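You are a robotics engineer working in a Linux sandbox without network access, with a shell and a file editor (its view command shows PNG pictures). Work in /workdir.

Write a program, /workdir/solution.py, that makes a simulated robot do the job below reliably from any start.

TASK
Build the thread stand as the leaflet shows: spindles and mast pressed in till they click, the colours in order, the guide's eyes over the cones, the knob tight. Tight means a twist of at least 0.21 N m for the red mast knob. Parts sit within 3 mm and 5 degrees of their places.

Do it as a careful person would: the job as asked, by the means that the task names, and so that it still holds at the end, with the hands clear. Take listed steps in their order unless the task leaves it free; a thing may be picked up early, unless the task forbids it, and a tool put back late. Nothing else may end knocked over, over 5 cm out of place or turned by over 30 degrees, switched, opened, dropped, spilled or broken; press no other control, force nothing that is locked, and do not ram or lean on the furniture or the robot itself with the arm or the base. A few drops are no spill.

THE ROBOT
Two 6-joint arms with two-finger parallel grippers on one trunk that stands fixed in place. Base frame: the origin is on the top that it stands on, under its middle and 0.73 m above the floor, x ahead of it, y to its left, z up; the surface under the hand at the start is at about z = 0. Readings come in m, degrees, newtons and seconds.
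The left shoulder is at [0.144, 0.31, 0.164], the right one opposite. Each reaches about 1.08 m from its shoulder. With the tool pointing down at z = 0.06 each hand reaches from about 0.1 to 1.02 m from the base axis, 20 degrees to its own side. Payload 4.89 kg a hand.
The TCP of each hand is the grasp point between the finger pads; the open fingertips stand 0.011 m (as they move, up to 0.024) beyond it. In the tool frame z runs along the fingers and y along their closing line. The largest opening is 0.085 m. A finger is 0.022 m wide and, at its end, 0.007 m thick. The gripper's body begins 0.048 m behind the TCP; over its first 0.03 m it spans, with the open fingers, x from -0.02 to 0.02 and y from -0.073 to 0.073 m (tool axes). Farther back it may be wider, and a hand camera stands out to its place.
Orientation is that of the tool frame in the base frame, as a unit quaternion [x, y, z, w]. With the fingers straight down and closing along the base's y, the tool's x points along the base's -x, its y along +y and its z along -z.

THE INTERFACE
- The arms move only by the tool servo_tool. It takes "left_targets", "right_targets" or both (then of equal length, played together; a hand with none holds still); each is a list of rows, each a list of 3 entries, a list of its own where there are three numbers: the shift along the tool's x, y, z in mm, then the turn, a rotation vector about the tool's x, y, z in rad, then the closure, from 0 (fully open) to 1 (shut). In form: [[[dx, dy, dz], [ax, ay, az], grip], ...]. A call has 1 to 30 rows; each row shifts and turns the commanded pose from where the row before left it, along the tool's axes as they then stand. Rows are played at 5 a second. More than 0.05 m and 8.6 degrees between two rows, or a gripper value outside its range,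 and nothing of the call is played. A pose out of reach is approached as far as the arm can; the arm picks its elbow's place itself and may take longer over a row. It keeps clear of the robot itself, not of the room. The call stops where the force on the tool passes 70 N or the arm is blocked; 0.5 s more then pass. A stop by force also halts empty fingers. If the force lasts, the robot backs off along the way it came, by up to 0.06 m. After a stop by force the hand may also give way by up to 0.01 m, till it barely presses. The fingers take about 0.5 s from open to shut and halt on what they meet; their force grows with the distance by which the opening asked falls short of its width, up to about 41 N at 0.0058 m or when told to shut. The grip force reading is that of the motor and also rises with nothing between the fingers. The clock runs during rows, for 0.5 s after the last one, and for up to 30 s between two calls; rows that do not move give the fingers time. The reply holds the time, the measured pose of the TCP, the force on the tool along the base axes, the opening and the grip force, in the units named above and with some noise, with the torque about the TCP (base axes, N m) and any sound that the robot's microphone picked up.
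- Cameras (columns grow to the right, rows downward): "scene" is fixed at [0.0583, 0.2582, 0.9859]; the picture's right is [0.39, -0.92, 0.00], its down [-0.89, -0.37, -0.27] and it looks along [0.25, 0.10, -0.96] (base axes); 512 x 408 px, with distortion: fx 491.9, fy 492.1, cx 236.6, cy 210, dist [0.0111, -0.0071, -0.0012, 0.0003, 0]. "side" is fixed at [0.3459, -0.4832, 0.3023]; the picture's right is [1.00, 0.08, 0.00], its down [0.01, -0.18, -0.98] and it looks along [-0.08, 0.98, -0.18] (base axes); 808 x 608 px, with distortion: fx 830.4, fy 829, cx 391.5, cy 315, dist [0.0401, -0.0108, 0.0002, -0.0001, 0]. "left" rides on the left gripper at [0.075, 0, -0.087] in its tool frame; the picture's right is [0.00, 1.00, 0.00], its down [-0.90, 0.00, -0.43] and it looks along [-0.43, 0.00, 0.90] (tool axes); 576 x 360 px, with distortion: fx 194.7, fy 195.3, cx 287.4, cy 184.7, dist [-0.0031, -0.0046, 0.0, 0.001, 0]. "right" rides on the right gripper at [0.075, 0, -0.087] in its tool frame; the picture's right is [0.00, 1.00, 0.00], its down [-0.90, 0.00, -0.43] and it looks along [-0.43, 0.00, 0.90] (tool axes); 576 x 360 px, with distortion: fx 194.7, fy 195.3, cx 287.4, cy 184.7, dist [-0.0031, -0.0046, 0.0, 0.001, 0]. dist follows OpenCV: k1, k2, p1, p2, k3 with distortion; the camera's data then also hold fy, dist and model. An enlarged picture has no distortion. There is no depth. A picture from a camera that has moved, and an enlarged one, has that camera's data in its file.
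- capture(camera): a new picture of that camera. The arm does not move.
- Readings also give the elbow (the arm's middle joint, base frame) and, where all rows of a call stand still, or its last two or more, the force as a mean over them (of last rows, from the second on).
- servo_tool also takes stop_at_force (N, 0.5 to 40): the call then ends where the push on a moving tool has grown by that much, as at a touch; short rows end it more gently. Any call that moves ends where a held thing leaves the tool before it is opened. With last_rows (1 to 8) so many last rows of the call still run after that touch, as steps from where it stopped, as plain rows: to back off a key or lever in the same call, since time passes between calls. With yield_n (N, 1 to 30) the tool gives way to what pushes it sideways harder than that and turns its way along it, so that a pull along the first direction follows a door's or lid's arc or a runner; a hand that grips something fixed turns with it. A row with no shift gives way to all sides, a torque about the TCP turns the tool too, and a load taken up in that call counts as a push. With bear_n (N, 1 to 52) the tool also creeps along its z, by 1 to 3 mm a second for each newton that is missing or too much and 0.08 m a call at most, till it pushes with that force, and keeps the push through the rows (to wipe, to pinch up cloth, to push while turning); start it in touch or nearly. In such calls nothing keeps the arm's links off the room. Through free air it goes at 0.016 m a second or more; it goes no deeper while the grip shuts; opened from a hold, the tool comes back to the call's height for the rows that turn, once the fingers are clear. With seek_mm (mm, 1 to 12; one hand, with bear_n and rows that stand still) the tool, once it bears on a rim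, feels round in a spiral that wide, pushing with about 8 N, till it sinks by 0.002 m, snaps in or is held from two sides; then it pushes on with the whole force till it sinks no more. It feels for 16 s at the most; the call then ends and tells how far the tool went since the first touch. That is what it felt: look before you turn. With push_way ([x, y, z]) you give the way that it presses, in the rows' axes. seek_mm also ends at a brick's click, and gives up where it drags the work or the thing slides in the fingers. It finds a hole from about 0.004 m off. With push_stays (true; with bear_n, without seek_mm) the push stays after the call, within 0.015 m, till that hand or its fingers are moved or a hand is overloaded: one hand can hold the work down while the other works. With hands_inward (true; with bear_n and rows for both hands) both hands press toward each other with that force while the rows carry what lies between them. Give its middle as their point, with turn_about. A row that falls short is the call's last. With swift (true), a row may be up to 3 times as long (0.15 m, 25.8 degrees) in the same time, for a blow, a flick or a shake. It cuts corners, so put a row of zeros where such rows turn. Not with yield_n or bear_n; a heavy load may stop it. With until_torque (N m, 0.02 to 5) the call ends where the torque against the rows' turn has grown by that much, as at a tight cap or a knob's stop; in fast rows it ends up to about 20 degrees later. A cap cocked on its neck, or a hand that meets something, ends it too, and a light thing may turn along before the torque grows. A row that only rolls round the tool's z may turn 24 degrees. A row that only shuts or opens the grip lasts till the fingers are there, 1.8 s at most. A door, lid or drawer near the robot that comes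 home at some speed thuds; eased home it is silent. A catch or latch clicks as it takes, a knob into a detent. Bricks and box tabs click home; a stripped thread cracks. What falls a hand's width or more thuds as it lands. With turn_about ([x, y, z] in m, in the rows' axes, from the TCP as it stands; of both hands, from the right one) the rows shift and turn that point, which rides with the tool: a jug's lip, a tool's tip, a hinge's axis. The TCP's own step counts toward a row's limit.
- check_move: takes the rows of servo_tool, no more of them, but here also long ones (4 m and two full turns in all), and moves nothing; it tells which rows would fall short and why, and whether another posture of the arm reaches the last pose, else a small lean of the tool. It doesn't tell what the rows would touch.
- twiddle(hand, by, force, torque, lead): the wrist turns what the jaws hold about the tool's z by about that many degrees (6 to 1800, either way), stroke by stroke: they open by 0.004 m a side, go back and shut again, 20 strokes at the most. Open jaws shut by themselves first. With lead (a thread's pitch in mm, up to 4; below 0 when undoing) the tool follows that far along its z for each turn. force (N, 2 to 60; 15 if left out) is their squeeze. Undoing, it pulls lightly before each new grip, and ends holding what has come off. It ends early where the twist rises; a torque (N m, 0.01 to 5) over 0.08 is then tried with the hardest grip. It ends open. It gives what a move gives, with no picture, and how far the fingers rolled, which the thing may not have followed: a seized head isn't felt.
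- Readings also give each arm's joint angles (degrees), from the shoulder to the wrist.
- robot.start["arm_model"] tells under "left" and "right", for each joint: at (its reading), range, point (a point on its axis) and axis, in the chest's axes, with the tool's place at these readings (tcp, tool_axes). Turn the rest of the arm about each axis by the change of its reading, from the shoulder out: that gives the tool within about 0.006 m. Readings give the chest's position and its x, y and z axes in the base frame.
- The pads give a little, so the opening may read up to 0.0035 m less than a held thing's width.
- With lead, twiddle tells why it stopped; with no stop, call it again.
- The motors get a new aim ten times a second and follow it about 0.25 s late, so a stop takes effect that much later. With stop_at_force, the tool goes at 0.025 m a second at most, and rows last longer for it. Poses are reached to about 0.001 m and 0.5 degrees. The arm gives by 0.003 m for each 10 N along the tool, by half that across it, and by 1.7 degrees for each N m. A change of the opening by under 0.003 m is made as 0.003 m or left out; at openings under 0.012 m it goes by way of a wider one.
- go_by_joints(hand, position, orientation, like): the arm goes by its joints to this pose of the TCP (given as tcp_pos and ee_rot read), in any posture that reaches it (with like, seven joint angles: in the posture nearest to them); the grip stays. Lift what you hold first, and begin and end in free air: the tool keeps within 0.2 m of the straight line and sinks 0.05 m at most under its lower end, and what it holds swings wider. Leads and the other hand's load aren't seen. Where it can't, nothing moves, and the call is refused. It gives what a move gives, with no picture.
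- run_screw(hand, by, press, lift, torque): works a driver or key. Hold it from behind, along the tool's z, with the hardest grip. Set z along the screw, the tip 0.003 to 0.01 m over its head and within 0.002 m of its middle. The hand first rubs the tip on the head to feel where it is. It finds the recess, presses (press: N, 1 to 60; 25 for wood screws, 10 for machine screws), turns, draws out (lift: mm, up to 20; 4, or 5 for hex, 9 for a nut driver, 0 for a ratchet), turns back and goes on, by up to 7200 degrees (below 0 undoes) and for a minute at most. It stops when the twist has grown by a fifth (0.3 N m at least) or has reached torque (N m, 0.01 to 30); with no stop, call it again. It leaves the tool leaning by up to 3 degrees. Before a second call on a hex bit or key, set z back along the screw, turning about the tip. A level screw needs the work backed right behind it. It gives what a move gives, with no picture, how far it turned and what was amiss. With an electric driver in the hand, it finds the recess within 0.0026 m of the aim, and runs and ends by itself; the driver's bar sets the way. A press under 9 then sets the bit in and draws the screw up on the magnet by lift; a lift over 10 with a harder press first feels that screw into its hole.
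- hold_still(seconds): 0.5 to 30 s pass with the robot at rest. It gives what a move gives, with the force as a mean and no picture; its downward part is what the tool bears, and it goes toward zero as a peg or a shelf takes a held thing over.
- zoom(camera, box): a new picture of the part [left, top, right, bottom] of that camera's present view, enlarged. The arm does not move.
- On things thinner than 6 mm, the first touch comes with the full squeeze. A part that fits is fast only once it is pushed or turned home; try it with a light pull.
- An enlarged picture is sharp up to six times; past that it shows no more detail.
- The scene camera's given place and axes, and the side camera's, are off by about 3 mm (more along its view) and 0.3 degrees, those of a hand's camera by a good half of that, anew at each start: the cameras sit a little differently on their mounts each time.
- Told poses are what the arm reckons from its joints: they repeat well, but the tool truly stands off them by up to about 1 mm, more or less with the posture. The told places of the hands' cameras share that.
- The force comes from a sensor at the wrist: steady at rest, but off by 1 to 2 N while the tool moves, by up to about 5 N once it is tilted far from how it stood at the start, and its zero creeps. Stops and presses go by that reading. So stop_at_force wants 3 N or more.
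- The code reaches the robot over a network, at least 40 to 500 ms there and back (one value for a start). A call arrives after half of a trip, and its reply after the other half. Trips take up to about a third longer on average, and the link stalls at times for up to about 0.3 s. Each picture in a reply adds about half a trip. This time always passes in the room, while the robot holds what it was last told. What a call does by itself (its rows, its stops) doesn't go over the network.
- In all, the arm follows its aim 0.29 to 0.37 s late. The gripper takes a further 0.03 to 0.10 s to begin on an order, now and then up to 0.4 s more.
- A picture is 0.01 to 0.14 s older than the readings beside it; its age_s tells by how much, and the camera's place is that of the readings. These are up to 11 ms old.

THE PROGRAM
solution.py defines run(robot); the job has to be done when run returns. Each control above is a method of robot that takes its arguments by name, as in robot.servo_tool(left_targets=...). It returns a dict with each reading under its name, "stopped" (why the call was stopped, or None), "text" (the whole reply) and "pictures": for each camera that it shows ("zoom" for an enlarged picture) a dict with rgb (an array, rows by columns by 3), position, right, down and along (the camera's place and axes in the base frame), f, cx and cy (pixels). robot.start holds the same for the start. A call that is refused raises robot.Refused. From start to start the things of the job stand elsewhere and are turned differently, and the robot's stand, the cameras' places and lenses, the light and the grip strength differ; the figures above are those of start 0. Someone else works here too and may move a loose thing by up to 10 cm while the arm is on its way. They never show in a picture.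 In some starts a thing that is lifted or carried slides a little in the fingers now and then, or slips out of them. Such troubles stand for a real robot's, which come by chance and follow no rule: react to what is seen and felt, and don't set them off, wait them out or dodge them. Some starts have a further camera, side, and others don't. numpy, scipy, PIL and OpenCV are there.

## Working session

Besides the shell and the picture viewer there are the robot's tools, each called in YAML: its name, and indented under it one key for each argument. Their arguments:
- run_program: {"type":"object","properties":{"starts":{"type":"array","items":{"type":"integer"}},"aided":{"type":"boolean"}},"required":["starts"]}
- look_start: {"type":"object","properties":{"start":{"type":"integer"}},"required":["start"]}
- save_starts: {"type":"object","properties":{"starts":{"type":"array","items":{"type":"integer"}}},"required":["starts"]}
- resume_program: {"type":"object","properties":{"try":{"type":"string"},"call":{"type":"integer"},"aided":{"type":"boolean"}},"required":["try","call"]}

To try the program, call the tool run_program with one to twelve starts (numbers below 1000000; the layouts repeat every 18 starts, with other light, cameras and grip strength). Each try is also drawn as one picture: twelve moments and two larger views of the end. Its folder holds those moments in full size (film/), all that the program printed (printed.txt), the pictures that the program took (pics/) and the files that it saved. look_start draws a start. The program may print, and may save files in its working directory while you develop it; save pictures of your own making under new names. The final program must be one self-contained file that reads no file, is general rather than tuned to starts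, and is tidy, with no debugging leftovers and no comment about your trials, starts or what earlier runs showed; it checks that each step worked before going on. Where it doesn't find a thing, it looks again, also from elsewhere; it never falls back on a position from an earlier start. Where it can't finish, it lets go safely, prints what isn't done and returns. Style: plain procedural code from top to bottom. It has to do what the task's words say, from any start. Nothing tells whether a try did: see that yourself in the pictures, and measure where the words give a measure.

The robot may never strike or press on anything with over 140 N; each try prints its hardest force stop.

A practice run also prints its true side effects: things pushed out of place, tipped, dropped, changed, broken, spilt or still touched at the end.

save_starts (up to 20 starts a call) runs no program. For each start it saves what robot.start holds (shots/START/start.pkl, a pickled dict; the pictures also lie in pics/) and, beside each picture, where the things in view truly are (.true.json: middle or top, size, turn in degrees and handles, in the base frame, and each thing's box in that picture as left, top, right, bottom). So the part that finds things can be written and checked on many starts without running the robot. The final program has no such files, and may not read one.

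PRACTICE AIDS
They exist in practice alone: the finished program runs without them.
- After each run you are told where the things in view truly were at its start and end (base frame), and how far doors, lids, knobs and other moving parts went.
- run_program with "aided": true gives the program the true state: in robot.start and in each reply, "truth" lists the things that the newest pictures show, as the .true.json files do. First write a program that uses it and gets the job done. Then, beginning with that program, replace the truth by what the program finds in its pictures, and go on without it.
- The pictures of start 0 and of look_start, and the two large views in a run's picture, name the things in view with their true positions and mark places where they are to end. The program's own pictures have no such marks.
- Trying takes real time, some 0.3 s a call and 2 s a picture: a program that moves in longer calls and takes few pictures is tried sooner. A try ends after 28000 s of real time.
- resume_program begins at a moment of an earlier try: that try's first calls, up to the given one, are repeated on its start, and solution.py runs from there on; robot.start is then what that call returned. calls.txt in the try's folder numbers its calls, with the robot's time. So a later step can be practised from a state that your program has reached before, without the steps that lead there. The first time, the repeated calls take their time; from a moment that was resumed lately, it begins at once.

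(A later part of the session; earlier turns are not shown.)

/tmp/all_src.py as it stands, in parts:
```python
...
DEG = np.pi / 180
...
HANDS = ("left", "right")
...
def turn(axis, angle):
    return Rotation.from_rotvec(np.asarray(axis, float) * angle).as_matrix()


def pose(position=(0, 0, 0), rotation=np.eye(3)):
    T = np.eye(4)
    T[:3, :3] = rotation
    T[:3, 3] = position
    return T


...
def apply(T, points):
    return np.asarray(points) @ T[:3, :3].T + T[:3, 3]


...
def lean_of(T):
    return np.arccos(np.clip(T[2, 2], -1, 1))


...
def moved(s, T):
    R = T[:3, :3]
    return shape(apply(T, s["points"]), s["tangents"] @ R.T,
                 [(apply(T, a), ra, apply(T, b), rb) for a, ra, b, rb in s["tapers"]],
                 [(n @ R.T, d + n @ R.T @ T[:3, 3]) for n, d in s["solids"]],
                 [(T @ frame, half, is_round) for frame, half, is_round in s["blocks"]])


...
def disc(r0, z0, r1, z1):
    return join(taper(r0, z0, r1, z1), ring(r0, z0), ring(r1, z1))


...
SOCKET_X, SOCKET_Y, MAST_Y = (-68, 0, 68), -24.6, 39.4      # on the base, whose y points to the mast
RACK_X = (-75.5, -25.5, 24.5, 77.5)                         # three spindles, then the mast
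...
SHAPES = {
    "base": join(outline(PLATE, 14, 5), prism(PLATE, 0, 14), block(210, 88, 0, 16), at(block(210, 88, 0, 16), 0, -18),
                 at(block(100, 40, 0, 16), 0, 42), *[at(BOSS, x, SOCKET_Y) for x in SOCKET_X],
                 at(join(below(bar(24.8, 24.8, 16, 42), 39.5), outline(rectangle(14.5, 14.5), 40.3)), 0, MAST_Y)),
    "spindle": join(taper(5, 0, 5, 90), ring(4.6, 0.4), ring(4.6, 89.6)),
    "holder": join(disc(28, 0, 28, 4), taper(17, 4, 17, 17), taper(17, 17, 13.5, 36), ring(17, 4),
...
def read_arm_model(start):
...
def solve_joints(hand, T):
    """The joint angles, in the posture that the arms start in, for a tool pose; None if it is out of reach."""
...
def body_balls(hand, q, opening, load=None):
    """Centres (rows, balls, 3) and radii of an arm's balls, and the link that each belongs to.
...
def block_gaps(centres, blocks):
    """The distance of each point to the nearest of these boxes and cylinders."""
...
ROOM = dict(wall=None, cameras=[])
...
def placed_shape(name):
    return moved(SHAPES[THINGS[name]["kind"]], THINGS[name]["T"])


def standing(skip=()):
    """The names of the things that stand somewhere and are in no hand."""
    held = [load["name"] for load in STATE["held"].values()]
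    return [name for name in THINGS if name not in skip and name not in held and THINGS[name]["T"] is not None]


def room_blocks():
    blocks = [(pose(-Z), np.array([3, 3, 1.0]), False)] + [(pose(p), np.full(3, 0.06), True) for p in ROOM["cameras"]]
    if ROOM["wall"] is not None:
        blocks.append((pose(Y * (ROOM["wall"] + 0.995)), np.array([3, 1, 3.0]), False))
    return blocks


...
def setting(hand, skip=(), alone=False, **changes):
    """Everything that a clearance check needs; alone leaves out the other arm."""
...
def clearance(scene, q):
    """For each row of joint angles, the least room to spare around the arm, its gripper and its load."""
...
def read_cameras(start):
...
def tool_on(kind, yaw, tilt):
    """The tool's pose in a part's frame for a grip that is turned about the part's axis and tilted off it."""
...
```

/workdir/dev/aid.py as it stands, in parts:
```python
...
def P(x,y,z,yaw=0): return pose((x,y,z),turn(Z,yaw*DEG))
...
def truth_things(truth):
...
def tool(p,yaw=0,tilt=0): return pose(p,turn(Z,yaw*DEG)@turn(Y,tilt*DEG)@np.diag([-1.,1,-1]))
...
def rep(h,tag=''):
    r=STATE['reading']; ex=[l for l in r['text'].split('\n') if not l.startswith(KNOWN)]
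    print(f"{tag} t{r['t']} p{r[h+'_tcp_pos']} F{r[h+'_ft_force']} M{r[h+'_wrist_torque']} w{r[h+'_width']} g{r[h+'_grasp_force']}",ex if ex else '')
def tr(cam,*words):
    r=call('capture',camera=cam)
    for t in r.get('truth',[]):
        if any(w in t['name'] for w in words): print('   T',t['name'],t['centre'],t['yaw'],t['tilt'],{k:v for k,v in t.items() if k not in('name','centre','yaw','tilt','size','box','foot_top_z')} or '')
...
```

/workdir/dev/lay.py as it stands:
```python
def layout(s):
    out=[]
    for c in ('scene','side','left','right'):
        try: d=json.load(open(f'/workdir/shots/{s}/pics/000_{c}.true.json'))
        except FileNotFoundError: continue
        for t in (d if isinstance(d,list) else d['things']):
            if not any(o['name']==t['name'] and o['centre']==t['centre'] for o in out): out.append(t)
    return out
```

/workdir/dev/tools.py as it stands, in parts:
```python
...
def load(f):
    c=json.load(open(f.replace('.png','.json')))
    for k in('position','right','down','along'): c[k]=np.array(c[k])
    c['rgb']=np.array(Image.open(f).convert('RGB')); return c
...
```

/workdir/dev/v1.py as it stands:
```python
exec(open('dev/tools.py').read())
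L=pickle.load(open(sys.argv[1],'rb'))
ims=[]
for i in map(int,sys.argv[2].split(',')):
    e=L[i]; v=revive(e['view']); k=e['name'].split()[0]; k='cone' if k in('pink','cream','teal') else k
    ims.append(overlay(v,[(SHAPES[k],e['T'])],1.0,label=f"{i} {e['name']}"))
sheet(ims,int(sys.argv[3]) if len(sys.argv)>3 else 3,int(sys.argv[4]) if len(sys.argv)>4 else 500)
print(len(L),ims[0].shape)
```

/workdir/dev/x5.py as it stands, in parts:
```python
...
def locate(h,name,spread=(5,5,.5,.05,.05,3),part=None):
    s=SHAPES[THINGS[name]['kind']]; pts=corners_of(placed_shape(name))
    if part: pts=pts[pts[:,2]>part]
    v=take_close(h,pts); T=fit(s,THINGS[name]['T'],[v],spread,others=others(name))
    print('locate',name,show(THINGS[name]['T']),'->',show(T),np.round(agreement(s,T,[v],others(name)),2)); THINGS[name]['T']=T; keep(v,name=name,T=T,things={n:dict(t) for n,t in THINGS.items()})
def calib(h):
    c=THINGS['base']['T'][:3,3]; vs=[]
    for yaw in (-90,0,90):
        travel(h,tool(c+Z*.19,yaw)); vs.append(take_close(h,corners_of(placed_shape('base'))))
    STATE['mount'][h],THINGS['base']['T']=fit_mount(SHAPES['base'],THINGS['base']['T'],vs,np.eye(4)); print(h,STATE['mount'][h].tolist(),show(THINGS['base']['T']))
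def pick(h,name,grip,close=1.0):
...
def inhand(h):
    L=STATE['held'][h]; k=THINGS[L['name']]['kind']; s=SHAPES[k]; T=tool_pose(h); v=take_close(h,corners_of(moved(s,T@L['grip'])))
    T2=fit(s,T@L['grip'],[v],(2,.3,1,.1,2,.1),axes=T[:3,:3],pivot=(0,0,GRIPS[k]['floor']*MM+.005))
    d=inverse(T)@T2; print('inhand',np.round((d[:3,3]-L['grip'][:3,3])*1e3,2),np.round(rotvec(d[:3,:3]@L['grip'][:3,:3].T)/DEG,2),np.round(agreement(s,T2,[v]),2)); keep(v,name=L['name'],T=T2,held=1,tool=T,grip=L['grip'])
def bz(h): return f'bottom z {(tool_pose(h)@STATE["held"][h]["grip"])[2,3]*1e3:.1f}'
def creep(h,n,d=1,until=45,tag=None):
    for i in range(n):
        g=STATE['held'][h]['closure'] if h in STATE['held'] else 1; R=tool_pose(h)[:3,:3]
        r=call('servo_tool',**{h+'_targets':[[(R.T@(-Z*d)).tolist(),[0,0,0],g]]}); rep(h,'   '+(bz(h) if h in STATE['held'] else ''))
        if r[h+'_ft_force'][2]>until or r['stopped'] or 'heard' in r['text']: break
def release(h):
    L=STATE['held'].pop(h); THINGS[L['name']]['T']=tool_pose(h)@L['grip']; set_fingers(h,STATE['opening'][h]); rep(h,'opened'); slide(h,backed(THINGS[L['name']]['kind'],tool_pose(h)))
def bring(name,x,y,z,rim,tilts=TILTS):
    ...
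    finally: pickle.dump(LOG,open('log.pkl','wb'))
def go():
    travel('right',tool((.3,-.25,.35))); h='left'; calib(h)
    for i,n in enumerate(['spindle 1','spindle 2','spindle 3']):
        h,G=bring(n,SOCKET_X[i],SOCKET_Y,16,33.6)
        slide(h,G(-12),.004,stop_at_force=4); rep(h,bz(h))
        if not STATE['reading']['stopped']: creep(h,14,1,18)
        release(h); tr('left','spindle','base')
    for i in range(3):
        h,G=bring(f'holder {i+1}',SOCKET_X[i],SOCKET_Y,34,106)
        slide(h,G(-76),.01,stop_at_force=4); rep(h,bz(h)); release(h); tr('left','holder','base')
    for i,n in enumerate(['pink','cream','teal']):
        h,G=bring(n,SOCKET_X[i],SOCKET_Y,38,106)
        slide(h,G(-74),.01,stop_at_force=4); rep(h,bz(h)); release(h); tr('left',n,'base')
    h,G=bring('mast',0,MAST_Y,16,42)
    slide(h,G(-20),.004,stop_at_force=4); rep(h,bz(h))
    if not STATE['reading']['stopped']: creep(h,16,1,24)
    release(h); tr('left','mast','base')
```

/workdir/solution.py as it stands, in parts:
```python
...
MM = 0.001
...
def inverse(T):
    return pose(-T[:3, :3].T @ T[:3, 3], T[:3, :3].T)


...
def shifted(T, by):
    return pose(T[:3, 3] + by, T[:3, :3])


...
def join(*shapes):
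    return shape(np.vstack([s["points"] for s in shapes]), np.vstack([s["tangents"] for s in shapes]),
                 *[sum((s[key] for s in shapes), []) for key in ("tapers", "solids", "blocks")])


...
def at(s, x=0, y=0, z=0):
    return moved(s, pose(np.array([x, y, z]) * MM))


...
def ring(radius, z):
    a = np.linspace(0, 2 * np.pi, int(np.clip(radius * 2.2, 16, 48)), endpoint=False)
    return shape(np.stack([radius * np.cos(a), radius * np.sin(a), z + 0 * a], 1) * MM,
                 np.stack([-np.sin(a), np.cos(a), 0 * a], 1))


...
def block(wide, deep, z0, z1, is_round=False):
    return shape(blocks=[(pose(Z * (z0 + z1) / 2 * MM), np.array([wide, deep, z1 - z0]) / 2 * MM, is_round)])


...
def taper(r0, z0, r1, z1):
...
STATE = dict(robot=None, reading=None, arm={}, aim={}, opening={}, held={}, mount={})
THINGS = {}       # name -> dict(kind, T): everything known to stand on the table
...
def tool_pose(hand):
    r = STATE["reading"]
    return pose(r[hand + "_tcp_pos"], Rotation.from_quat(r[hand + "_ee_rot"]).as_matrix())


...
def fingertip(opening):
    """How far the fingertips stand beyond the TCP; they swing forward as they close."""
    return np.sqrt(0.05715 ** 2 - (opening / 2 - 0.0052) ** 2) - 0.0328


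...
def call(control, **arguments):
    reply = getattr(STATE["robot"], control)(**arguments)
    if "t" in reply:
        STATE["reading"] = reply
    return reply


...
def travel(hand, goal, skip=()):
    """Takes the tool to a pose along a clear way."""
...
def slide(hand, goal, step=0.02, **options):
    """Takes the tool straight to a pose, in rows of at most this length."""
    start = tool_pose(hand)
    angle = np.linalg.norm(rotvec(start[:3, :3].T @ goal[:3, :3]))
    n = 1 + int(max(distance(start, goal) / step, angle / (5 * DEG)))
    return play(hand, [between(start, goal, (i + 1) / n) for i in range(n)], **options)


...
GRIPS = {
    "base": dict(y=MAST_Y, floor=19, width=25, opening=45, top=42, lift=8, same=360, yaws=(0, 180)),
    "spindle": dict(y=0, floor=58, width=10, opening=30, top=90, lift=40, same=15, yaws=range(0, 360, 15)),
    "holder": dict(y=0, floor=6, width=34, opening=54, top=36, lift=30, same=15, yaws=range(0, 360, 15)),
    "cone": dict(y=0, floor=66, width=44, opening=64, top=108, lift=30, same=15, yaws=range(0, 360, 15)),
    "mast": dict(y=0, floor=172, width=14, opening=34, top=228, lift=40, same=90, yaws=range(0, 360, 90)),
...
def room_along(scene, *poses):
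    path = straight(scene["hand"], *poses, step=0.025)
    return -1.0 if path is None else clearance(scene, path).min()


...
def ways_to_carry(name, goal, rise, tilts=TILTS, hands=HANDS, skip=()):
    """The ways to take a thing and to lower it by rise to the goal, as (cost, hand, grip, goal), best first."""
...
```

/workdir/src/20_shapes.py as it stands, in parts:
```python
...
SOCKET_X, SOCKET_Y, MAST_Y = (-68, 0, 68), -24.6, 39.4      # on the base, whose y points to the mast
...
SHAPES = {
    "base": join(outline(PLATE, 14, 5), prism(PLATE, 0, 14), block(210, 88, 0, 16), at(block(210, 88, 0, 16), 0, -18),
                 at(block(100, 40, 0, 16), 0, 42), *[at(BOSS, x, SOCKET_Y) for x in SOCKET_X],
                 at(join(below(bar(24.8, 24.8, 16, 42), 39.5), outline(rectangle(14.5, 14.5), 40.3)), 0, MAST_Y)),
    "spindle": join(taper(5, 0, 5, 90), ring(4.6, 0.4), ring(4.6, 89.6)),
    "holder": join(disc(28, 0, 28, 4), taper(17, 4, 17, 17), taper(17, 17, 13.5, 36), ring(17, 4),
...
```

View /workdir/v/a.png

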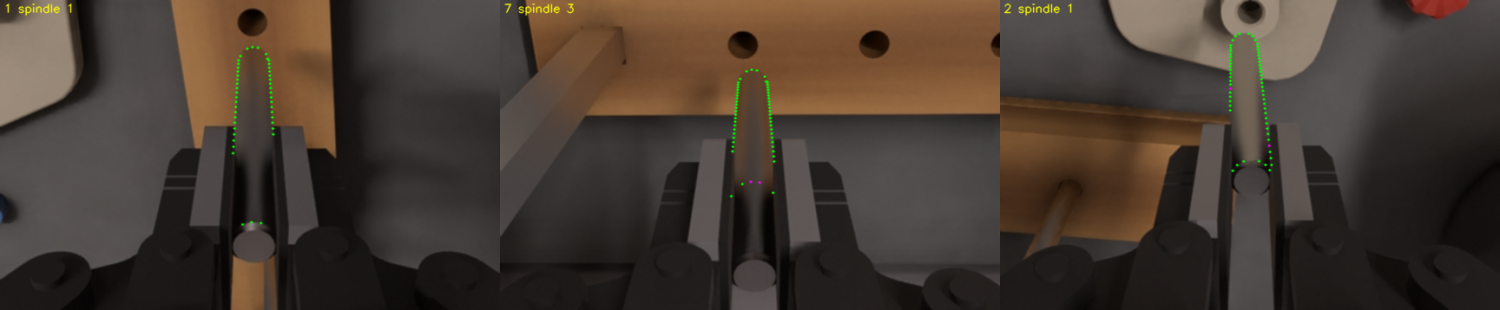

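```bash
cd /workdir
python3 - <<'E'
import re
s=open('src/20_shapes.py').read()
s=s.replace('''"spindle": join(taper(5, 0, 5, 90), ring(4.6, 0.4), ring(4.6, 89.6)),''','''"spindle": join(dict(taper(5, 0.8, 5, 89.2), blocks=[]), block(10, 10, 0, 90, True), ring(4.5, 0.2), ring(4.5, 89.8)),''')
s=s.replace('block(210, 88, 0, 16), at(block(210, 88, 0, 16), 0, -18),','at(block(210, 90, 0, 16), 0, -17.5),').replace('at(block(100, 40, 0, 16), 0, 42),','at(block(130, 36, 0, 16), 0, 45),')
open('src/20_shapes.py','w').write(s)
s=open('dev/x5.py').read()
s=s[:s.index('def go():')]
open('dev/x5lib.py','w').write(s)
E
cat > dev/x6.py <<'E'
def go():
    travel('right',tool((.3,-.25,.35))); h='left'; calib(h)
    for g in GRIPS.values(): g['lift']=max(g['lift'],60)
    GRIPS['base']['lift']=10
    B=THINGS['base']['T']; c,h,grip,goal=ways_to_carry('base',B,.01,(0,),('left',))[0]
    pick(h,'base',grip); inhand(h); tr('left','base')
    slide(h,shifted(B@inverse(STATE['held'][h]['grip']),-Z*.004),.005,stop_at_force=8); rep(h,bz(h)); release(h); tr('left','base'); 
    travel(h,tool(B[:3,3]+Z*.19,-90)); locate(h,'base')
    h,G=bring('mast',0,MAST_Y,16,42)
    slide(h,G(-20),.004,stop_at_force=4); rep(h,bz(h))
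    if STATE['reading']['stopped']:
        call('servo_tool',left_targets=[[[0,0,0],[0,0,0],1]]*2,bear_n=12,seek_mm=4); rep(h,bz(h))
    else: creep(h,16,1,24)
    release(h); tr('left','mast','base')
    THINGS['mast']['T']=THINGS['base']['T']@P(0,MAST_Y*MM,.016)
    h,G=bring('guide',0,MAST_Y,216,244)
    slide(h,G(-32),.004,stop_at_force=4); rep(h,bz(h)); release(h); tr('left','guide','mast')
    THINGS['guide']['T']=THINGS['base']['T']@P(0,MAST_Y*MM,.216)
    h,G=bring('knob',0,MAST_Y,234,244,(0,))
    slide(h,G(-12),.004,stop_at_force=4); rep(h,bz(h)); tr('left','knob')
E
cat src/*.py dev/aid.py dev/x5lib.py dev/x6.py > solution.py
```

```text
(no output)
```

run_program:
  starts: [29]
  aided: true

```text
start 29: the program crashed; ended at 73 s after 51 calls; force stops 0; side effects: none; picture: runs/009_start29/film.png
truly, at the start (base frame, m): thread stand base middle [0.311, 0.257, 0.021], turned -95.0 degrees; black cone holder middle [0.149, 0.26, 0.018], turned -108.0 degrees; pink thread cone middle [0.482, -0.018, 0.054], turned -138.0 degrees; black cone holder middle [0.126, 0.152, 0.018], turned 175.0 degrees; cream thread cone middle [0.188, 0.076, 0.054], turned 81.0 degrees; black cone holder middle [0.451, 0.084, 0.018], turned -105.0 degrees; teal thread cone middle [0.325, 0.047, 0.054], turned 128.0 degrees; white thread guide middle [0.458, 0.268, 0.009], turned -87.0 degrees; steel spindle middle [0.291, 0.46, 0.055], turned -100.0 degrees; steel spindle middle [0.34, 0.451, 0.055], turned -100.0 degrees; steel spindle middle [0.39, 0.442, 0.055], turned -100.0 degrees; square mast middle [0.442, 0.432, 0.124], turned -100.0 degrees; red mast knob middle [0.457, 0.543, 0.01], turned -69.0 degrees; spindle block middle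 [0.365, 0.446, 0.017], turned -100.0 degrees; red drum middle [0.425, -0.15, 0.026], turned -90.0 degrees; thread stand leaflet middle [0.627, 0.265, 0.133], turned -91.0 degrees
truly, at the end (base frame, m): thread stand base middle [0.312, 0.257, 0.021], turned -94.0 degrees; black cone holder middle [0.149, 0.26, 0.018], turned -108.0 degrees; pink thread cone middle [0.482, -0.018, 0.054], turned -138.0 degrees; black cone holder middle [0.126, 0.152, 0.018], turned 175.0 degrees; cream thread cone middle [0.188, 0.076, 0.054], turned 81.0 degrees; black cone holder middle [0.451, 0.084, 0.018], turned -105.0 degrees; teal thread cone middle [0.325, 0.047, 0.054], turned 128.0 degrees; white thread guide middle [0.458, 0.268, 0.009], turned -87.0 degrees; steel spindle middle [0.291, 0.46, 0.055], turned -100.0 degrees; steel spindle middle [0.34, 0.451, 0.055], turned -100.0 degrees; steel spindle middle [0.389, 0.442, 0.055], turned -100.0 degrees; square mast middle [0.351, 0.254, 0.13], turned -94.0 degrees; red mast knob middle [0.457, 0.543, 0.01], turned -69.0 degrees; spindle block middle [0.365, 0.446, 0.017], turned -100.0 degrees; thread stand leaflet middle [0.627, 0.265, 0.133], turned -91.0 degrees; blue tape roll middle [0.29, -0.15, 0.024], turned -90.0 degrees
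0.12] [ 0.1  -0.02  0.  ] [0.91 0.8 ]
   err [0.52 0.01 0.44]
bottom z 20.5 t54.9 p[0.3543, 0.2536, 0.2167] F[0.2, 0.5, -1.1] M[-0.07, 0.01, 0.01] w0.014 g37.5 
   bottom z 19.9 t55.9 p[0.354, 0.2539, 0.2161] F[0.1, 0.4, -1.0] M[-0.04, -0.01, 0.01] w0.014 g37.6 
   bottom z 18.2 t57.0 p[0.3544, 0.2538, 0.2144] F[-0.2, 0.0, -1.0] M[0.04, -0.05, 0.0] w0.014 g37.8 
   bottom z 17.7 t58.1 p[0.3544, 0.2538, 0.2139] F[0.1, -0.2, -0.9] M[0.03, -0.01, 0.01] w0.014 g38.0 
   bottom z 17.5 t59.2 p[0.3546, 0.2537, 0.2137] F[-0.1, 0.0, 2.2] M[0.02, 0.07, 0.0] w0.014 g37.4 
   bottom z 17.4 t60.3 p[0.3545, 0.2537, 0.2136] F[-1.2, 0.0, 5.1] M[0.07, 0.11, 0.0] w0.014 g37.1 
   bottom z 17.3 t61.4 p[0.3547, 0.2537, 0.2135] F[-1.5, 0.4, 9.3] M[0.0, 0.17, 0.02] w0.014 g37.8 
   bottom z 17.4 t62.5 p[0.355, 0.2538, 0.2136] F[0.6, 0.5, 4.9] M[-0.04, -0.2, 0.01] w0.014 g37.9 
   bottom z 17.3 t63.6 p[0.3542, 0.2536, 0.2135] F[0.9, 0.0, 7.1] M[0.01, -0.36, 0.0] w0.014 g37.1 
   bottom z 17.3 t64.7 p[0.3549, 0.2541, 0.2135] F[0.1, 0.0, 11.2] M[-0.08, -0.02, 0.0] w0.014 g37.8 
   bottom z 17.1 t65.7 p[0.3545, 0.2539, 0.2133] F[-1.0, -0.1, 19.4] M[0.07, 0.28, 0.02] w0.014 g37.7 
   bottom z 17.1 t66.8 p[0.355, 0.2537, 0.2133] F[-0.8, 0.9, 18.8] M[-0.04, 0.08, 0.0] w0.014 g38.0 
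   bottom z 17.0 t67.9 p[0.3551, 0.2539, 0.2132] F[-1.1, 0.6, 21.1] M[-0.05, 0.07, 0.0] w0.014 g38.6 
   bottom z 16.3 t69.0 p[0.3533, 0.2537, 0.2125] F[-6.8, 1.7, 22.7] M[-0.04, -0.03, 0.0] w0.014 g38.0 ['heard: snap']
opened t71.2 p[0.3527, 0.2535, 0.2121] F[-0.3, 0.4, -0.4] M[-0.06, -0.02, -0.01] w0.034 g0.1 
   T thread stand base [0.312, 0.257, 0.021] -94.0 0 
   T square mast [0.351, 0.254, 0.13] -94.0 0 
   T red mast knob [0.457, 0.543, 0.01] -69.0 0 
Traceback (most recent call last):
  File "solution.py", line 1027, in run
    try: go()
         ~~^^
  File "solution.py", line 1044, in go
    h,G=bring('guide',0,MAST_Y,216,244)
        ~~~~~^^^^^^^^^^^^^^^^^^^^^^^^^^
  File "solution.py", line 1016, in bring
    ways=ways_to_carry(name,THINGS['base']['T']@L,(rim-z+50)*MM,tilts,('left',)); c,h,grip,goal=ways[0]; L=inverse(THINGS['base']['T'])@goal
                                                                                                ~~~~^^^
IndexError: list index out of range
```

```bash
cd /workdir && cat > lg.sh <<'E'
#!/bin/bash
sed -e 's/; the commanded pose now.*//' -e 's/the force on the tool changed by as much as was asked/FORCE/' $1/printed.txt | cut -c1-${2:-170}
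E
chmod +x lg.sh; ./lg.sh runs/009_start29 | head -26; python3 dev/v1.py runs/009_start29/log.pkl 1,3,5,7 2 600
```

```text
left [[0.9999982063838317, -0.0004084815613544902, 0.0018494247578101912, 0.0021989776440355505], [0.00040950199590499914, 0.9999997641260141, -0.0005514127606305411, -0.
locate base (311.5,257.4,-0.1) yaw -94.6 lean 0.0 -> (310.9,256.9,-0.1) yaw -94.7 lean 0.0 [0.98 0.8 ]
at grasp t19.7 p[0.3499, 0.254, 0.0423] F[0.0, 0.2, -0.2] M[-0.04, 0.01, 0.03] w0.0452 g0.1 
closed t21.2 p[0.3502, 0.254, 0.0426] F[1.3, 3.9, 1.5] M[-0.2, 0.19, -0.13] w0.0244 g38.0 
   weight [0.1, 0.57, -18.77] [-0.14, -0.79, -0.01]
inhand [-0.46 -0.3   0.91] [ 0.16 -0.36 -0.05] [0.84 0.61]
   T thread stand base [0.311, 0.257, 0.023] -95.0 3 
bottom z 0.9 t25.9 p[0.3513, 0.2539, 0.043] F[-3.0, 1.5, -2.5] M[-0.44, -0.13, 0.03] w0.0244 g37.7 ["stopped in row 2 (left hand): FORCE
opened t27.6 p[0.3513, 0.2539, 0.043] F[-0.3, 0.0, -0.1] M[0.0, -0.04, 0.01] w0.0452 g0.1 
   T thread stand base [0.312, 0.257, 0.021] -94.0 0 
locate base (311.3,256.8,0.9) yaw -94.5 lean 0.9 -> (312.1,257.4,-0.0) yaw -94.4 lean 0.9 [0.93 0.99]
== mast 12 cost 0.04 tilt 0 pick yaw 80 put yaw 86 0.0 s
locate mast (442.0,432.0,10.0) yaw -100.0 lean 0.0 -> (442.2,432.3,10.1) yaw -100.5 lean 0.0 [1.   0.95]
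at grasp t41.2 p[0.4416, 0.4326, 0.2063] F[-0.1, 0.4, 0.1] M[-0.05, 0.01, 0.02] w0.0344 g0.2 
closed t42.7 p[0.4417, 0.4326, 0.2064] F[0.0, 0.0, 0.4] M[-0.04, -0.06, 0.01] w0.014 g38.3 
   weight [0.09, 0.56, -1.57] [-0.08, 0.04, -0.01]
locate base (312.1,257.4,-0.0) yaw -94.4 lean 0.9 -> (312.2,257.1,-0.5) yaw -94.3 lean 0.8 [0.89 1.  ]
inhand [0.3  0.42 0.12] [ 0.1  -0.02  0.  ] [0.91 0.8 ]
   err [0.52 0.01 0.44]
bottom z 20.5 t54.9 p[0.3543, 0.2536, 0.2167] F[0.2, 0.5, -1.1] M[-0.07, 0.01, 0.01] w0.014 g37.5 
   bottom z 19.9 t55.9 p[0.354, 0.2539, 0.2161] F[0.1, 0.4, -1.0] M[-0.04, -0.01, 0.01] w0.014 g37.6 
   bottom z 18.2 t57.0 p[0.3544, 0.2538, 0.2144] F[-0.2, 0.0, -1.0] M[0.04, -0.05, 0.0] w0.014 g37.8 
   bottom z 17.7 t58.1 p[0.3544, 0.2538, 0.2139] F[0.1, -0.2, -0.9] M[0.03, -0.01, 0.01] w0.014 g38.0 
   bottom z 17.5 t59.2 p[0.3546, 0.2537, 0.2137] F[-0.1, 0.0, 2.2] M[0.02, 0.07, 0.0] w0.014 g37.4 
   bottom z 17.4 t60.3 p[0.3545, 0.2537, 0.2136] F[-1.2, 0.0, 5.1] M[0.07, 0.11, 0.0] w0.014 g37.1 
   bottom z 17.3 t61.4 p[0.3547, 0.2537, 0.2135] F[-1.5, 0.4, 9.3] M[0.0, 0.17, 0.02] w0.014 g37.8 
8 (358, 576, 3)
```

View /workdir/v/a.png

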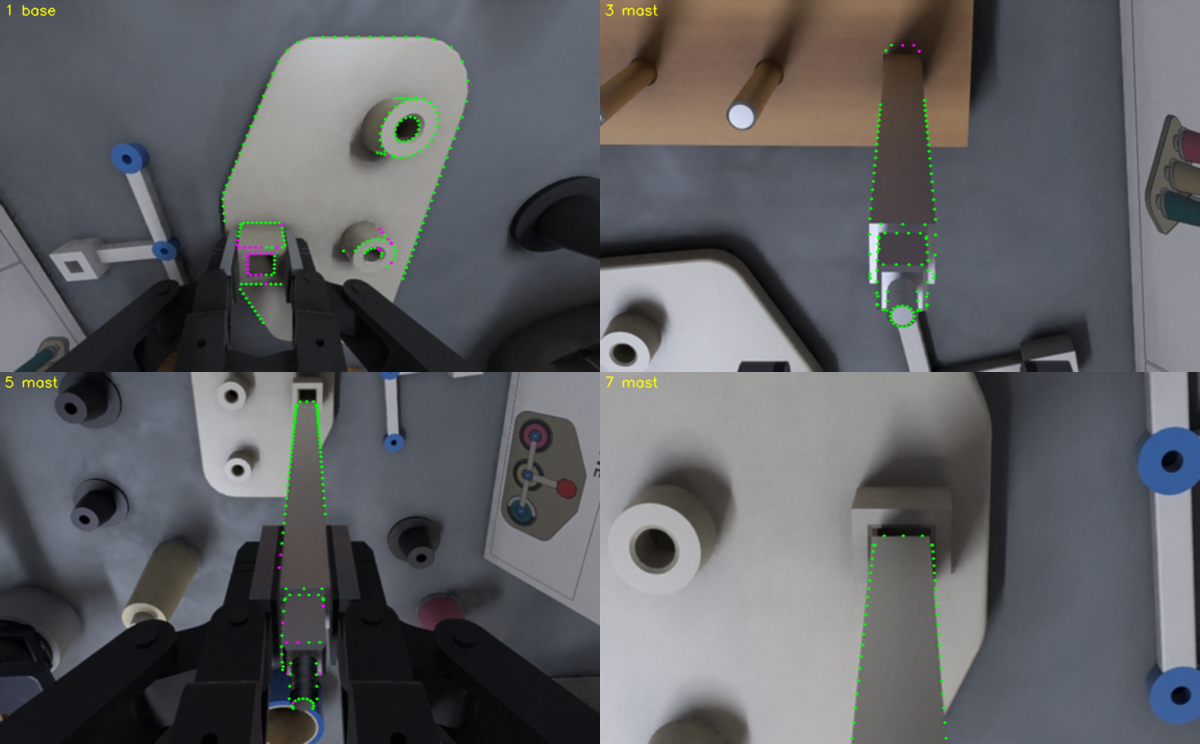

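```bash
cd /workdir
cat > dev/off.py <<'E'
exec(open('/workdir/dev/tools.py').read()); exec(open('/workdir/dev/lay.py').read()); exec(open('/workdir/dev/aid.py').read())
def setup(s):
    st=pickle.load(open(f'/workdir/shots/{s}/start.pkl','rb')); THINGS.clear(); ROOM['cameras'].clear(); STATE['held'].clear()
    STATE.update(reading=dict(st)); read_arm_model(st); read_cameras(st)
    for h in HANDS: STATE['opening'][h]=.085
    tru=layout(s); THINGS.update(truth_things(tru))
    if 'rack' not in THINGS: THINGS['rack']=dict(kind='rack',T=THINGS['mast']['T']@P(0,0,-.01,90)@P(-RACK_X[3]*MM,0,0))
    drum=[t for t in tru if t['name']=='red drum'][0]['centre']; ROOM['wall']=drum[1]+.75
    SHAPES['leaf']=moved(at(block(420,100,0,305),0,50),pose((0,-.0965,0),turn(X,-30*DEG))); SHAPES['tub']=disc(48,0,48,52)
    L=[t for t in tru if 'leaflet' in t['name']]
    THINGS['leaf']=dict(kind='leaf',T=P(*L[0]['centre'][:2],0,L[0]['yaw']) if L else P(.62,drum[1]+.4,0,-90))
    THINGS['leaf2']=dict(kind='leaf',T=P(.6,drum[1]-.2,0,-90))
    THINGS['drum']=dict(kind='tub',T=P(*drum[:2],0)); THINGS['tape']=dict(kind='tub',T=P(drum[0]-.135,drum[1],0))
    return st
E
cat > dev/feas.py <<'E'
exec(open('/workdir/dev/off.py').read())
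TILTS=(0,15,30,-15,45,60,-30)
for g in GRIPS.values(): g['lift']=60
def room_cost(room): return np.inf if room<2.5*MM else max(.006-room,0)/.003
for s in map(int,sys.argv[1:]):
    setup(s); B=THINGS['base']['T']; out=[]
    sp=sorted([n for n in THINGS if n.startswith('spindle')],key=lambda n:THINGS[n]['T'][0,3])
    order=sorted(range(3),key=lambda i:-np.linalg.norm(apply(B,(SOCKET_X[i]*MM,SOCKET_Y*MM,0))[:2]-[.06,.42]))
    steps=[(sp[k],(SOCKET_X[i],SOCKET_Y,16),60) for k,i in enumerate(order)]+[(f'holder {i+1}',(SOCKET_X[i],SOCKET_Y,34),110) for i in order]+[(('pink','cream','teal')[i],(SOCKET_X[i],SOCKET_Y,38),110) for i in order]+[('mast',(0,MAST_Y,16),70),('guide',(0,MAST_Y,216),70),('knob',(0,MAST_Y,234),50)]
    for n,p,rise in steps:
        goal=B@pose(np.array(p)*MM); r=''
        if n not in THINGS: out.append(n+':missing'); continue
        for h in HANDS:
            w=ways_to_carry(n,goal,rise*MM,(0,) if n=='knob' else TILTS,(h,),skip=['mast'] if n in('knob','guide') else [])
            r+=f"{h[0].upper()}{round(180-lean_of(w[0][2])/DEG)}" if w else '--'
        out.append(f'{n[:2]}:{r:6}'); THINGS[n]['T']=goal
    print(f'{s:2}',' '.join(out),flush=True)
E
(python3 dev/feas.py 0 1 2 3 4 5 6 7 8 > /tmp/f1.txt 2>&1 & OMP_NUM_THREADS=1 python3 dev/feas.py 9 10 11 12 13 14 15 16 17 > /tmp/f2.txt 2>&1; wait); cat /tmp/f1.txt /tmp/f2.txt
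```

```text
 0 sp:L15R30 sp:L15R30 sp:L15R30 ho:L0R0   ho:L15R0  ho:L15R0  te:L0R0   cr:L0R0   pi:L30R0  ma:L45R45 gu:L15--  kn:----  
 1 sp:L15R0  sp:L15R0  sp:L0R0   ho:L15R0  ho:L15R0  ho:L30R0  te:L15R0  cr:L15R0  pi:L0R0   ma:L0R15  gu:L0R0   kn:----  
 2 sp:L30R15 sp:L15R0  sp:L0R0   ho:L0R0   ho:L30R0  ho:L0R0   te:L0R0   cr:L15R0  pi:L0R0   ma:L0R15  gu:L15R15 kn:----  
 3 sp:L0R30  sp:L0R30  sp:L0R30  ho:L0R0   ho:L0R0   ho:L0R0   pi:L0R0   te:L0R15  cr:L0R0   ma:L0R45  gu:L0R15  kn:----  
 4 sp:L0R15  sp:L0R15  sp:L15R15 ho:L15R0  ho:L0R0   ho:L0R0   te:L15R0  cr:L0R0   pi:L0R0   ma:L0R30  gu:L0R0   kn:----  
 5 sp:L15R15 sp:L0R15  sp:L15R15 ho:L0R0   ho:L15R0  ho:L15R0  pi:L0R0   cr:L0R0   te:L15R0  ma:L0R15  gu:L0R0   kn:----  
 6 sp:L0R0   sp:L0R0   sp:L15R15 ho:L0R0   ho:L0R0   ho:L15R0  pi:L0R0   cr:L0R0   te:L15R0  ma:L30R30 gu:L15R15 kn:----  
 7 sp:L15R15 sp:L0R15  sp:L15R15 ho:L0R0   ho:L0R0   ho:L15R0  te:L15R0  cr:L0R0   pi:L15R0  ma:L0R30  gu:L15R15 kn:----  
 8 sp:L15--  sp:L0R30  sp:L0R45  ho:L30R0  ho:L0R0   ho:L15R0  te:L0R0   cr:L0R0   pi:L0R15  ma:L0R45  gu:L15--  kn:L0--  
 9 sp:L15R0  sp:L0R0   sp:L15R15 ho:L15R0  ho:L30R0  ho:L15R0  te:L15R0  cr:L0R0   pi:L0R0   ma:L15R30 gu:--R0   kn:--R0  
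10 sp:L0R15  sp:L0R15  sp:L0R15  ho:L0R0   ho:L0R0   ho:L15R0  te:L0R0   cr:L0R0   pi:L0R0   ma:L15R30 gu:L15R0  kn:----  
11 sp:L0R15  sp:L0R15  sp:L0R15  ho:L0R0   ho:L15R0  ho:L15R0  te:L0R0   cr:L0R0   pi:L0R0   ma:L0R30  gu:L0R0   kn:----  
12 sp:L30R15 sp:L15R0  sp:L0R0   ho:L0R0   ho:L0R0   ho:L15R0  te:L15R0  cr:L0R0   pi:L0R0   ma:L0R15  gu:L15R0  kn:L0--  
13 sp:L15R15 sp:L15R15 sp:--R15  ho:L0R0   ho:L0R0   ho:L15R0  te:L15R0  cr:L0R0   pi:L0R0   ma:L60R30 gu:L15R0  kn:----  
14 sp:L0R30  sp:L0R30  sp:L15R45 ho:L0R15  ho:L0R0   ho:L15R0  te:L0R15  cr:L0R15  pi:L15R15 ma:L0R60  gu:L0--   kn:L0--  
15 sp:L15R0  sp:L15R0  sp:L45R15 ho:L15R0  ho:L30R0  ho:--R0   pi:L15R0  cr:L30R15 te:--R0   ma:--R15  gu:--R15  kn:----  
16 sp:L15R0  sp:L15R0  sp:L0R0   ho:L15R0  ho:L15R0  ho:L15R15 te:L45R0  cr:L15R0  pi:L0R0   ma:L0R15  gu:L15R0  kn:--R0  
17 sp:L15R15 sp:L0R15  sp:L0R15  ho:L0R0   ho:L0R0   ho:L30R0  te:L0R0   cr:L0R0   pi:L0R0   ma:L0R30  gu:L15R0  kn:--R0  
```

```bash
cd /workdir && cat > dev/feas2.py <<'E'
exec(open('/workdir/dev/off.py').read())
def why(scene,q):
    c,r,link=body_balls(scene['hand'],q,scene['opening'],scene['load']); out=[]
    for n in standing(): 
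        g=(block_gaps(c,placed_shape(n)['blocks'])-r)[0]; out.append((g.min(),n,link[g.argmin()]))
    g=(block_gaps(c,room_blocks())-r)[0]; out.append((g.min(),'room',link[g.argmin()]))
    return round(clearance(scene,np.atleast_2d(q))[0]*1e3,1),[(round(a*1e3,1),b,int(c)) for a,b,c in sorted(out)[:2]]
for s in (1,2,3,5,6,11):
    setup(s); B=THINGS['base']['T']; K=THINGS.pop('knob')['T']
    for n,p in [(('pink','cream','teal')[i],(SOCKET_X[i],SOCKET_Y,38)) for i in range(3)]+[('mast',(0,MAST_Y,16)),('guide',(0,MAST_Y,216))]: THINGS[n]['T']=B@pose(np.array(p)*MM)
    sc=dict(setting('left',alone=True),opening=.05)
    for tag,T in (('pick',K),('put',B@P(0,MAST_Y*MM,.234))):
        res=[]
        for yaw in range(0,360,15):
            q=solve_joints('left',T@tool_on('knob',yaw,0))
            if q is not None: res.append(why(sc,q))
        print(s,tag,len(res),max(res))
E
python3 dev/feas2.py
```

```text
1 pick 23 (np.float64(-12.0), [(np.float64(-12.0), 'room', 4), (np.float64(-3.2), 'pink', 0)])
1 put 23 (np.float64(13.4), [(np.float64(13.4), 'room', 2), (np.float64(15.7), 'guide', 7)])
2 pick 23 (np.float64(-31.2), [(np.float64(-31.2), 'room', 4), (np.float64(52.6), 'pink', 0)])
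2 put 23 (np.float64(15.7), [(np.float64(15.7), 'guide', 7), (np.float64(22.9), 'mast', 7)])
3 pick 23 (np.float64(-6.4), [(np.float64(-6.4), 'mast', 0), (np.float64(-3.8), 'guide', 1)])
3 put 23 (np.float64(15.7), [(np.float64(15.7), 'guide', 7), (np.float64(22.9), 'mast', 7)])
5 pick 23 (np.float64(-22.9), [(np.float64(-22.9), 'room', 4), (np.float64(0.9), 'teal', 0)])
5 put 23 (np.float64(15.7), [(np.float64(15.7), 'guide', 7), (np.float64(22.9), 'mast', 7)])
6 pick 23 (np.float64(-45.8), [(np.float64(-45.8), 'teal', 0), (np.float64(-31.6), 'guide', 1)])
6 put 22 (np.float64(15.7), [(np.float64(15.7), 'guide', 7), (np.float64(22.9), 'mast', 7)])
11 pick 23 (np.float64(-52.3), [(np.float64(-52.3), 'room', 4), (np.float64(50.3), 'cream', 0)])
11 put 23 (np.float64(15.7), [(np.float64(15.7), 'guide', 7), (np.float64(22.9), 'mast', 7)])
```

```bash
cd /workdir
python3 - <<'E'
s=open('dev/aid.py').read()
i=s.index("    SHAPES['leaf']")
s=s[:i]+'''    SHAPES['leaf']=moved(at(block(420,100,0,305),0,50),pose((0,-.0965,0),turn(X,-30*DEG)))
    L=[t for t in tru if 'leaflet' in t['name']]
    THINGS['leaf']=dict(kind='leaf',T=P(*L[0]['centre'][:2],0,L[0]['yaw']) if L else P(.62,drum[1]+.4,0,-90))
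'''
open('dev/aid.py','w').write(s)
E
cat > dev/x6.py <<'E'
def press(h,top):
    STATE['opening'][h]=0
    best=max(((room_along(setting(h,['mast','spindle 1']),tool(top+Z*.05,y),tool(top+Z*.022,y)),-abs(y),y) for y in range(-150,180,30)))
    T=tool(top+Z*fingertip(0),best[2]); travel(h,shifted(T,Z*.03)); slide(h,shifted(T,Z*.006)); rep(h,'over')
    slide(h,shifted(T,-Z*.01),.003,stop_at_force=5); rep(h,f'touch {(tool_pose(h)[2,3]-T[2,3])*1e3:.1f}')
    for f in (10,20,30,40,52):
        r=call('servo_tool',**{h+'_targets':[[[0,0,0],[0,0,0],1]]*6},bear_n=f); rep(h,f'bear {f} {(tool_pose(h)[2,3]-T[2,3])*1e3:.1f}')
    slide(h,shifted(T,Z*.03)); rep(h,'off')
def go():
    travel('right',tool((.3,-.25,.35))); h='left'; calib(h)
    for g in GRIPS.values(): g['lift']=max(g['lift'],60)
    h,G=bring('spindle 1',SOCKET_X[2],SOCKET_Y,16,33.6)
    slide(h,G(-14),.004,stop_at_force=4); rep(h,bz(h))
    if STATE['reading']['stopped']:
        d=(tool_pose(h)[:3,:3].T@-Z).tolist(); call('servo_tool',left_targets=[[[0,0,0],[0,0,0],1]]*2,bear_n=10,seek_mm=4,push_way=d); rep(h,bz(h))
    release(h); tr('left','spindle'); press(h,apply(THINGS['base']['T'],np.array([SOCKET_X[2],SOCKET_Y,106])*MM)); tr('left','spindle')
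    h,G=bring('mast',0,MAST_Y,16,42)
    slide(h,shifted(G(4),np.array([.002,.0015,0]))); slide(h,shifted(G(-20),np.array([.002,.0015,0])),.004,stop_at_force=4); rep(h,bz(h))
    if STATE['reading']['stopped']:
        d=(tool_pose(h)[:3,:3].T@-Z).tolist(); call('servo_tool',left_targets=[[[0,0,0],[0,0,0],1]]*2,bear_n=10,seek_mm=4,push_way=d); rep(h,bz(h))
    release(h); tr('left','mast','base')
    THINGS['mast']['T']=THINGS['base']['T']@P(0,MAST_Y*MM,.016)
    press(h,apply(THINGS['mast']['T'],Z*.228)); tr('left','mast','base')
    h,G=bring('guide',0,MAST_Y,216,244)
    slide(h,G(-32),.004,stop_at_force=4); rep(h,bz(h)); release(h); tr('left','guide','mast')
    THINGS['guide']['T']=THINGS['base']['T']@P(0,MAST_Y*MM,.216)
    h,G=bring('knob',0,MAST_Y,234,244,(0,))
    slide(h,G(-12),.004,stop_at_force=4); rep(h,bz(h)); tr('left','knob')
    for by in (360,720,1800,1800):
        r=call('twiddle',hand=h,by=by,force=15,torque=.25,lead=1.0); rep(h,bz(h)); tr('left','knob','guide','base')
E
cat src/*.py dev/aid.py dev/x5lib.py dev/x6.py > solution.py
```

```text
(no output)
```

run_program:
  starts: [30]
  aided: true

```text
start 30: the program ran to its end; ended at 325 s after 103 calls; force stops 0; side effects: none; picture: runs/010_start30/film.png
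truly, at the start (base frame, m): thread stand base middle [0.301, 0.255, 0.021], turned -89.0 degrees; black cone holder middle [0.178, 0.261, 0.018], turned -1.0 degrees; pink thread cone middle [0.432, -0.027, 0.054], turned -40.0 degrees; black cone holder middle [0.457, 0.108, 0.018], turned 59.0 degrees; cream thread cone middle [0.327, -0.003, 0.054], turned -59.0 degrees; black cone holder middle [0.173, 0.03, 0.018], turned -102.0 degrees; teal thread cone middle [0.149, 0.142, 0.054], turned 52.0 degrees; white thread guide middle [0.441, 0.254, 0.009], turned -94.0 degrees; steel spindle middle [0.203, 0.443, 0.055], turned -101.0 degrees; steel spindle middle [0.252, 0.434, 0.055], turned -101.0 degrees; steel spindle middle [0.301, 0.425, 0.055], turned -101.0 degrees; square mast middle [0.354, 0.415, 0.124], turned -101.0 degrees; red mast knob middle [0.419, 0.438, 0.01], turned -90.0 degrees; spindle block middle [0.277, 0.429, 0.017], turned -101.0 degrees; thread stand leaflet middle [0.612, 0.238, 0.133], turned -90.0 degrees; red drum middle [0.425, -0.15, 0.026], turned -90.0 degrees
truly, at the end (base frame, m): thread stand base middle [0.302, 0.255, 0.021], turned -89.0 degrees; black cone holder middle [0.178, 0.261, 0.018], turned -1.0 degrees; pink thread cone middle [0.432, -0.027, 0.054], turned -40.0 degrees; black cone holder middle [0.457, 0.108, 0.018], turned 59.0 degrees; cream thread cone middle [0.327, -0.003, 0.054], turned -59.0 degrees; black cone holder middle [0.173, 0.03, 0.018], turned -102.0 degrees; teal thread cone middle [0.149, 0.142, 0.054], turned 52.0 degrees; white thread guide middle [0.312, 0.255, 0.225], turned -89.0 degrees; steel spindle middle [0.279, 0.186, 0.061], turned -177.0 degrees; steel spindle middle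 [0.252, 0.434, 0.055], turned -101.0 degrees; steel spindle middle [0.301, 0.425, 0.055], turned -101.0 degrees; square mast middle [0.342, 0.256, 0.13], turned -89.0 degrees; red mast knob middle [0.342, 0.256, 0.244], turned -172.0 degrees; spindle block middle [0.277, 0.429, 0.017], turned -101.0 degrees; thread stand leaflet middle [0.612, 0.238, 0.133], turned -90.0 degrees; blue tape roll middle [0.29, -0.15, 0.024], turned -90.0 degrees
sked; the commanded pose now lies on the row's line, as far along as the tool got"]
opened t133.4 p[0.3447, 0.2563, 0.2457] F[0.6, 0.5, 0.3] M[-0.07, 0.03, 0.04] w0.0446 g0.0 
   T white thread guide [0.311, 0.255, 0.224] -89.0 3 
   T square mast [0.342, 0.256, 0.13] -89.0 0 
   T red mast knob [0.419, 0.438, 0.01] -90.0 0 
== knob 330 cost 3.82 tilt 0 pick yaw 180 put yaw 136 0.2 s
locate knob (419.0,438.0,0.0) yaw -90.0 lean 0.0 -> (418.9,437.8,-0.4) yaw -69.9 lean 0.0 [0.63 1.  ]
at grasp t140.3 p[0.4192, 0.4384, 0.0273] F[-0.3, 0.0, 0.3] M[0.0, -0.06, 0.02] w0.0497 g0.0 
closed t142.1 p[0.4191, 0.4384, 0.0273] F[-0.2, 0.1, 0.5] M[-0.03, -0.06, 0.02] w0.0288 g44.5 
   weight [-0.14, 0.06, -0.31] [-0.01, -0.05, -0.01]
locate base (300.8,254.7,0.2) yaw -88.6 lean 0.1 -> (301.0,254.1,-0.0) yaw -88.6 lean 0.1 [0.86 0.64]
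inhand [ 0.19 -0.2  -0.07] [ 0.   -1.04 -0.  ] [0.62 0.8 ]
   err [-0.09  0.29  0.42]
bottom z 239.6 t153.3 p[0.3417, 0.2552, 0.2673] F[0.8, -0.4, 1.1] M[-0.05, -0.09, 0.01] w0.0288 g44.8 ["stopped in row 5 (left hand): the force on the tool changed by as much as was asked; the commanded pose now lies on the row's line, as far along as the tool got"]
   T red mast knob [0.342, 0.256, 0.25] -156.0 0 
bottom z 239.0 t181.9 p[0.3413, 0.2558, 0.2667] F[-0.1, 0.1, 0.1] M[0.0, -0.02, -0.01] w0.0436 g0.1 ['fingers rolled: 360.0', 'strokes: 4']
   T thread stand base [0.302, 0.255, 0.021] -89.0 0 
   T white thread guide [0.311, 0.255, 0.224] -89.0 3 
   T red mast knob [0.342, 0.256, 0.249] -156.0 0 
bottom z 237.3 t235.2 p[0.3408, 0.2556, 0.265] F[-0.2, 0.1, -0.1] M[-0.03, -0.04, 0.01] w0.0436 g0.1 ['fingers rolled: 720.0', 'strokes: 6']
   T thread stand base [0.302, 0.255, 0.021] -89.0 0 
   T white thread guide [0.311, 0.255, 0.224] -89.0 3 
   T red mast knob [0.342, 0.256, 0.247] -155.0 0 
bottom z 235.3 t302.2 p[0.3413, 0.2552, 0.263] F[-0.3, 0.0, 0.2] M[-0.01, -0.08, 0.02] w0.0439 g0.0 ['fingers rolled: 1010.0', 'strokes: 7']
   T thread stand base [0.302, 0.255, 0.021] -89.0 0 
   T white thread guide [0.312, 0.255, 0.225] -89.0 1 
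   T red mast knob [0.342, 0.256, 0.244] -86.0 0 
bottom z 235.1 t325.0 p[0.3414, 0.2556, 0.2628] F[-0.1, 0.2, 0.3] M[-0.03, -0.03, 0.0] w0.0439 g0.1 ['fingers rolled: 80.0', 'strokes: 3', 'stopped: the twist at the wrist rose to the torque asked for']
   T thread stand base [0.302, 0.255, 0.021] -89.0 0 
   T white thread guide [0.312, 0.255, 0.225] -89.0 0 
   T red mast knob [0.342, 0.256, 0.244] -172.0 0
```

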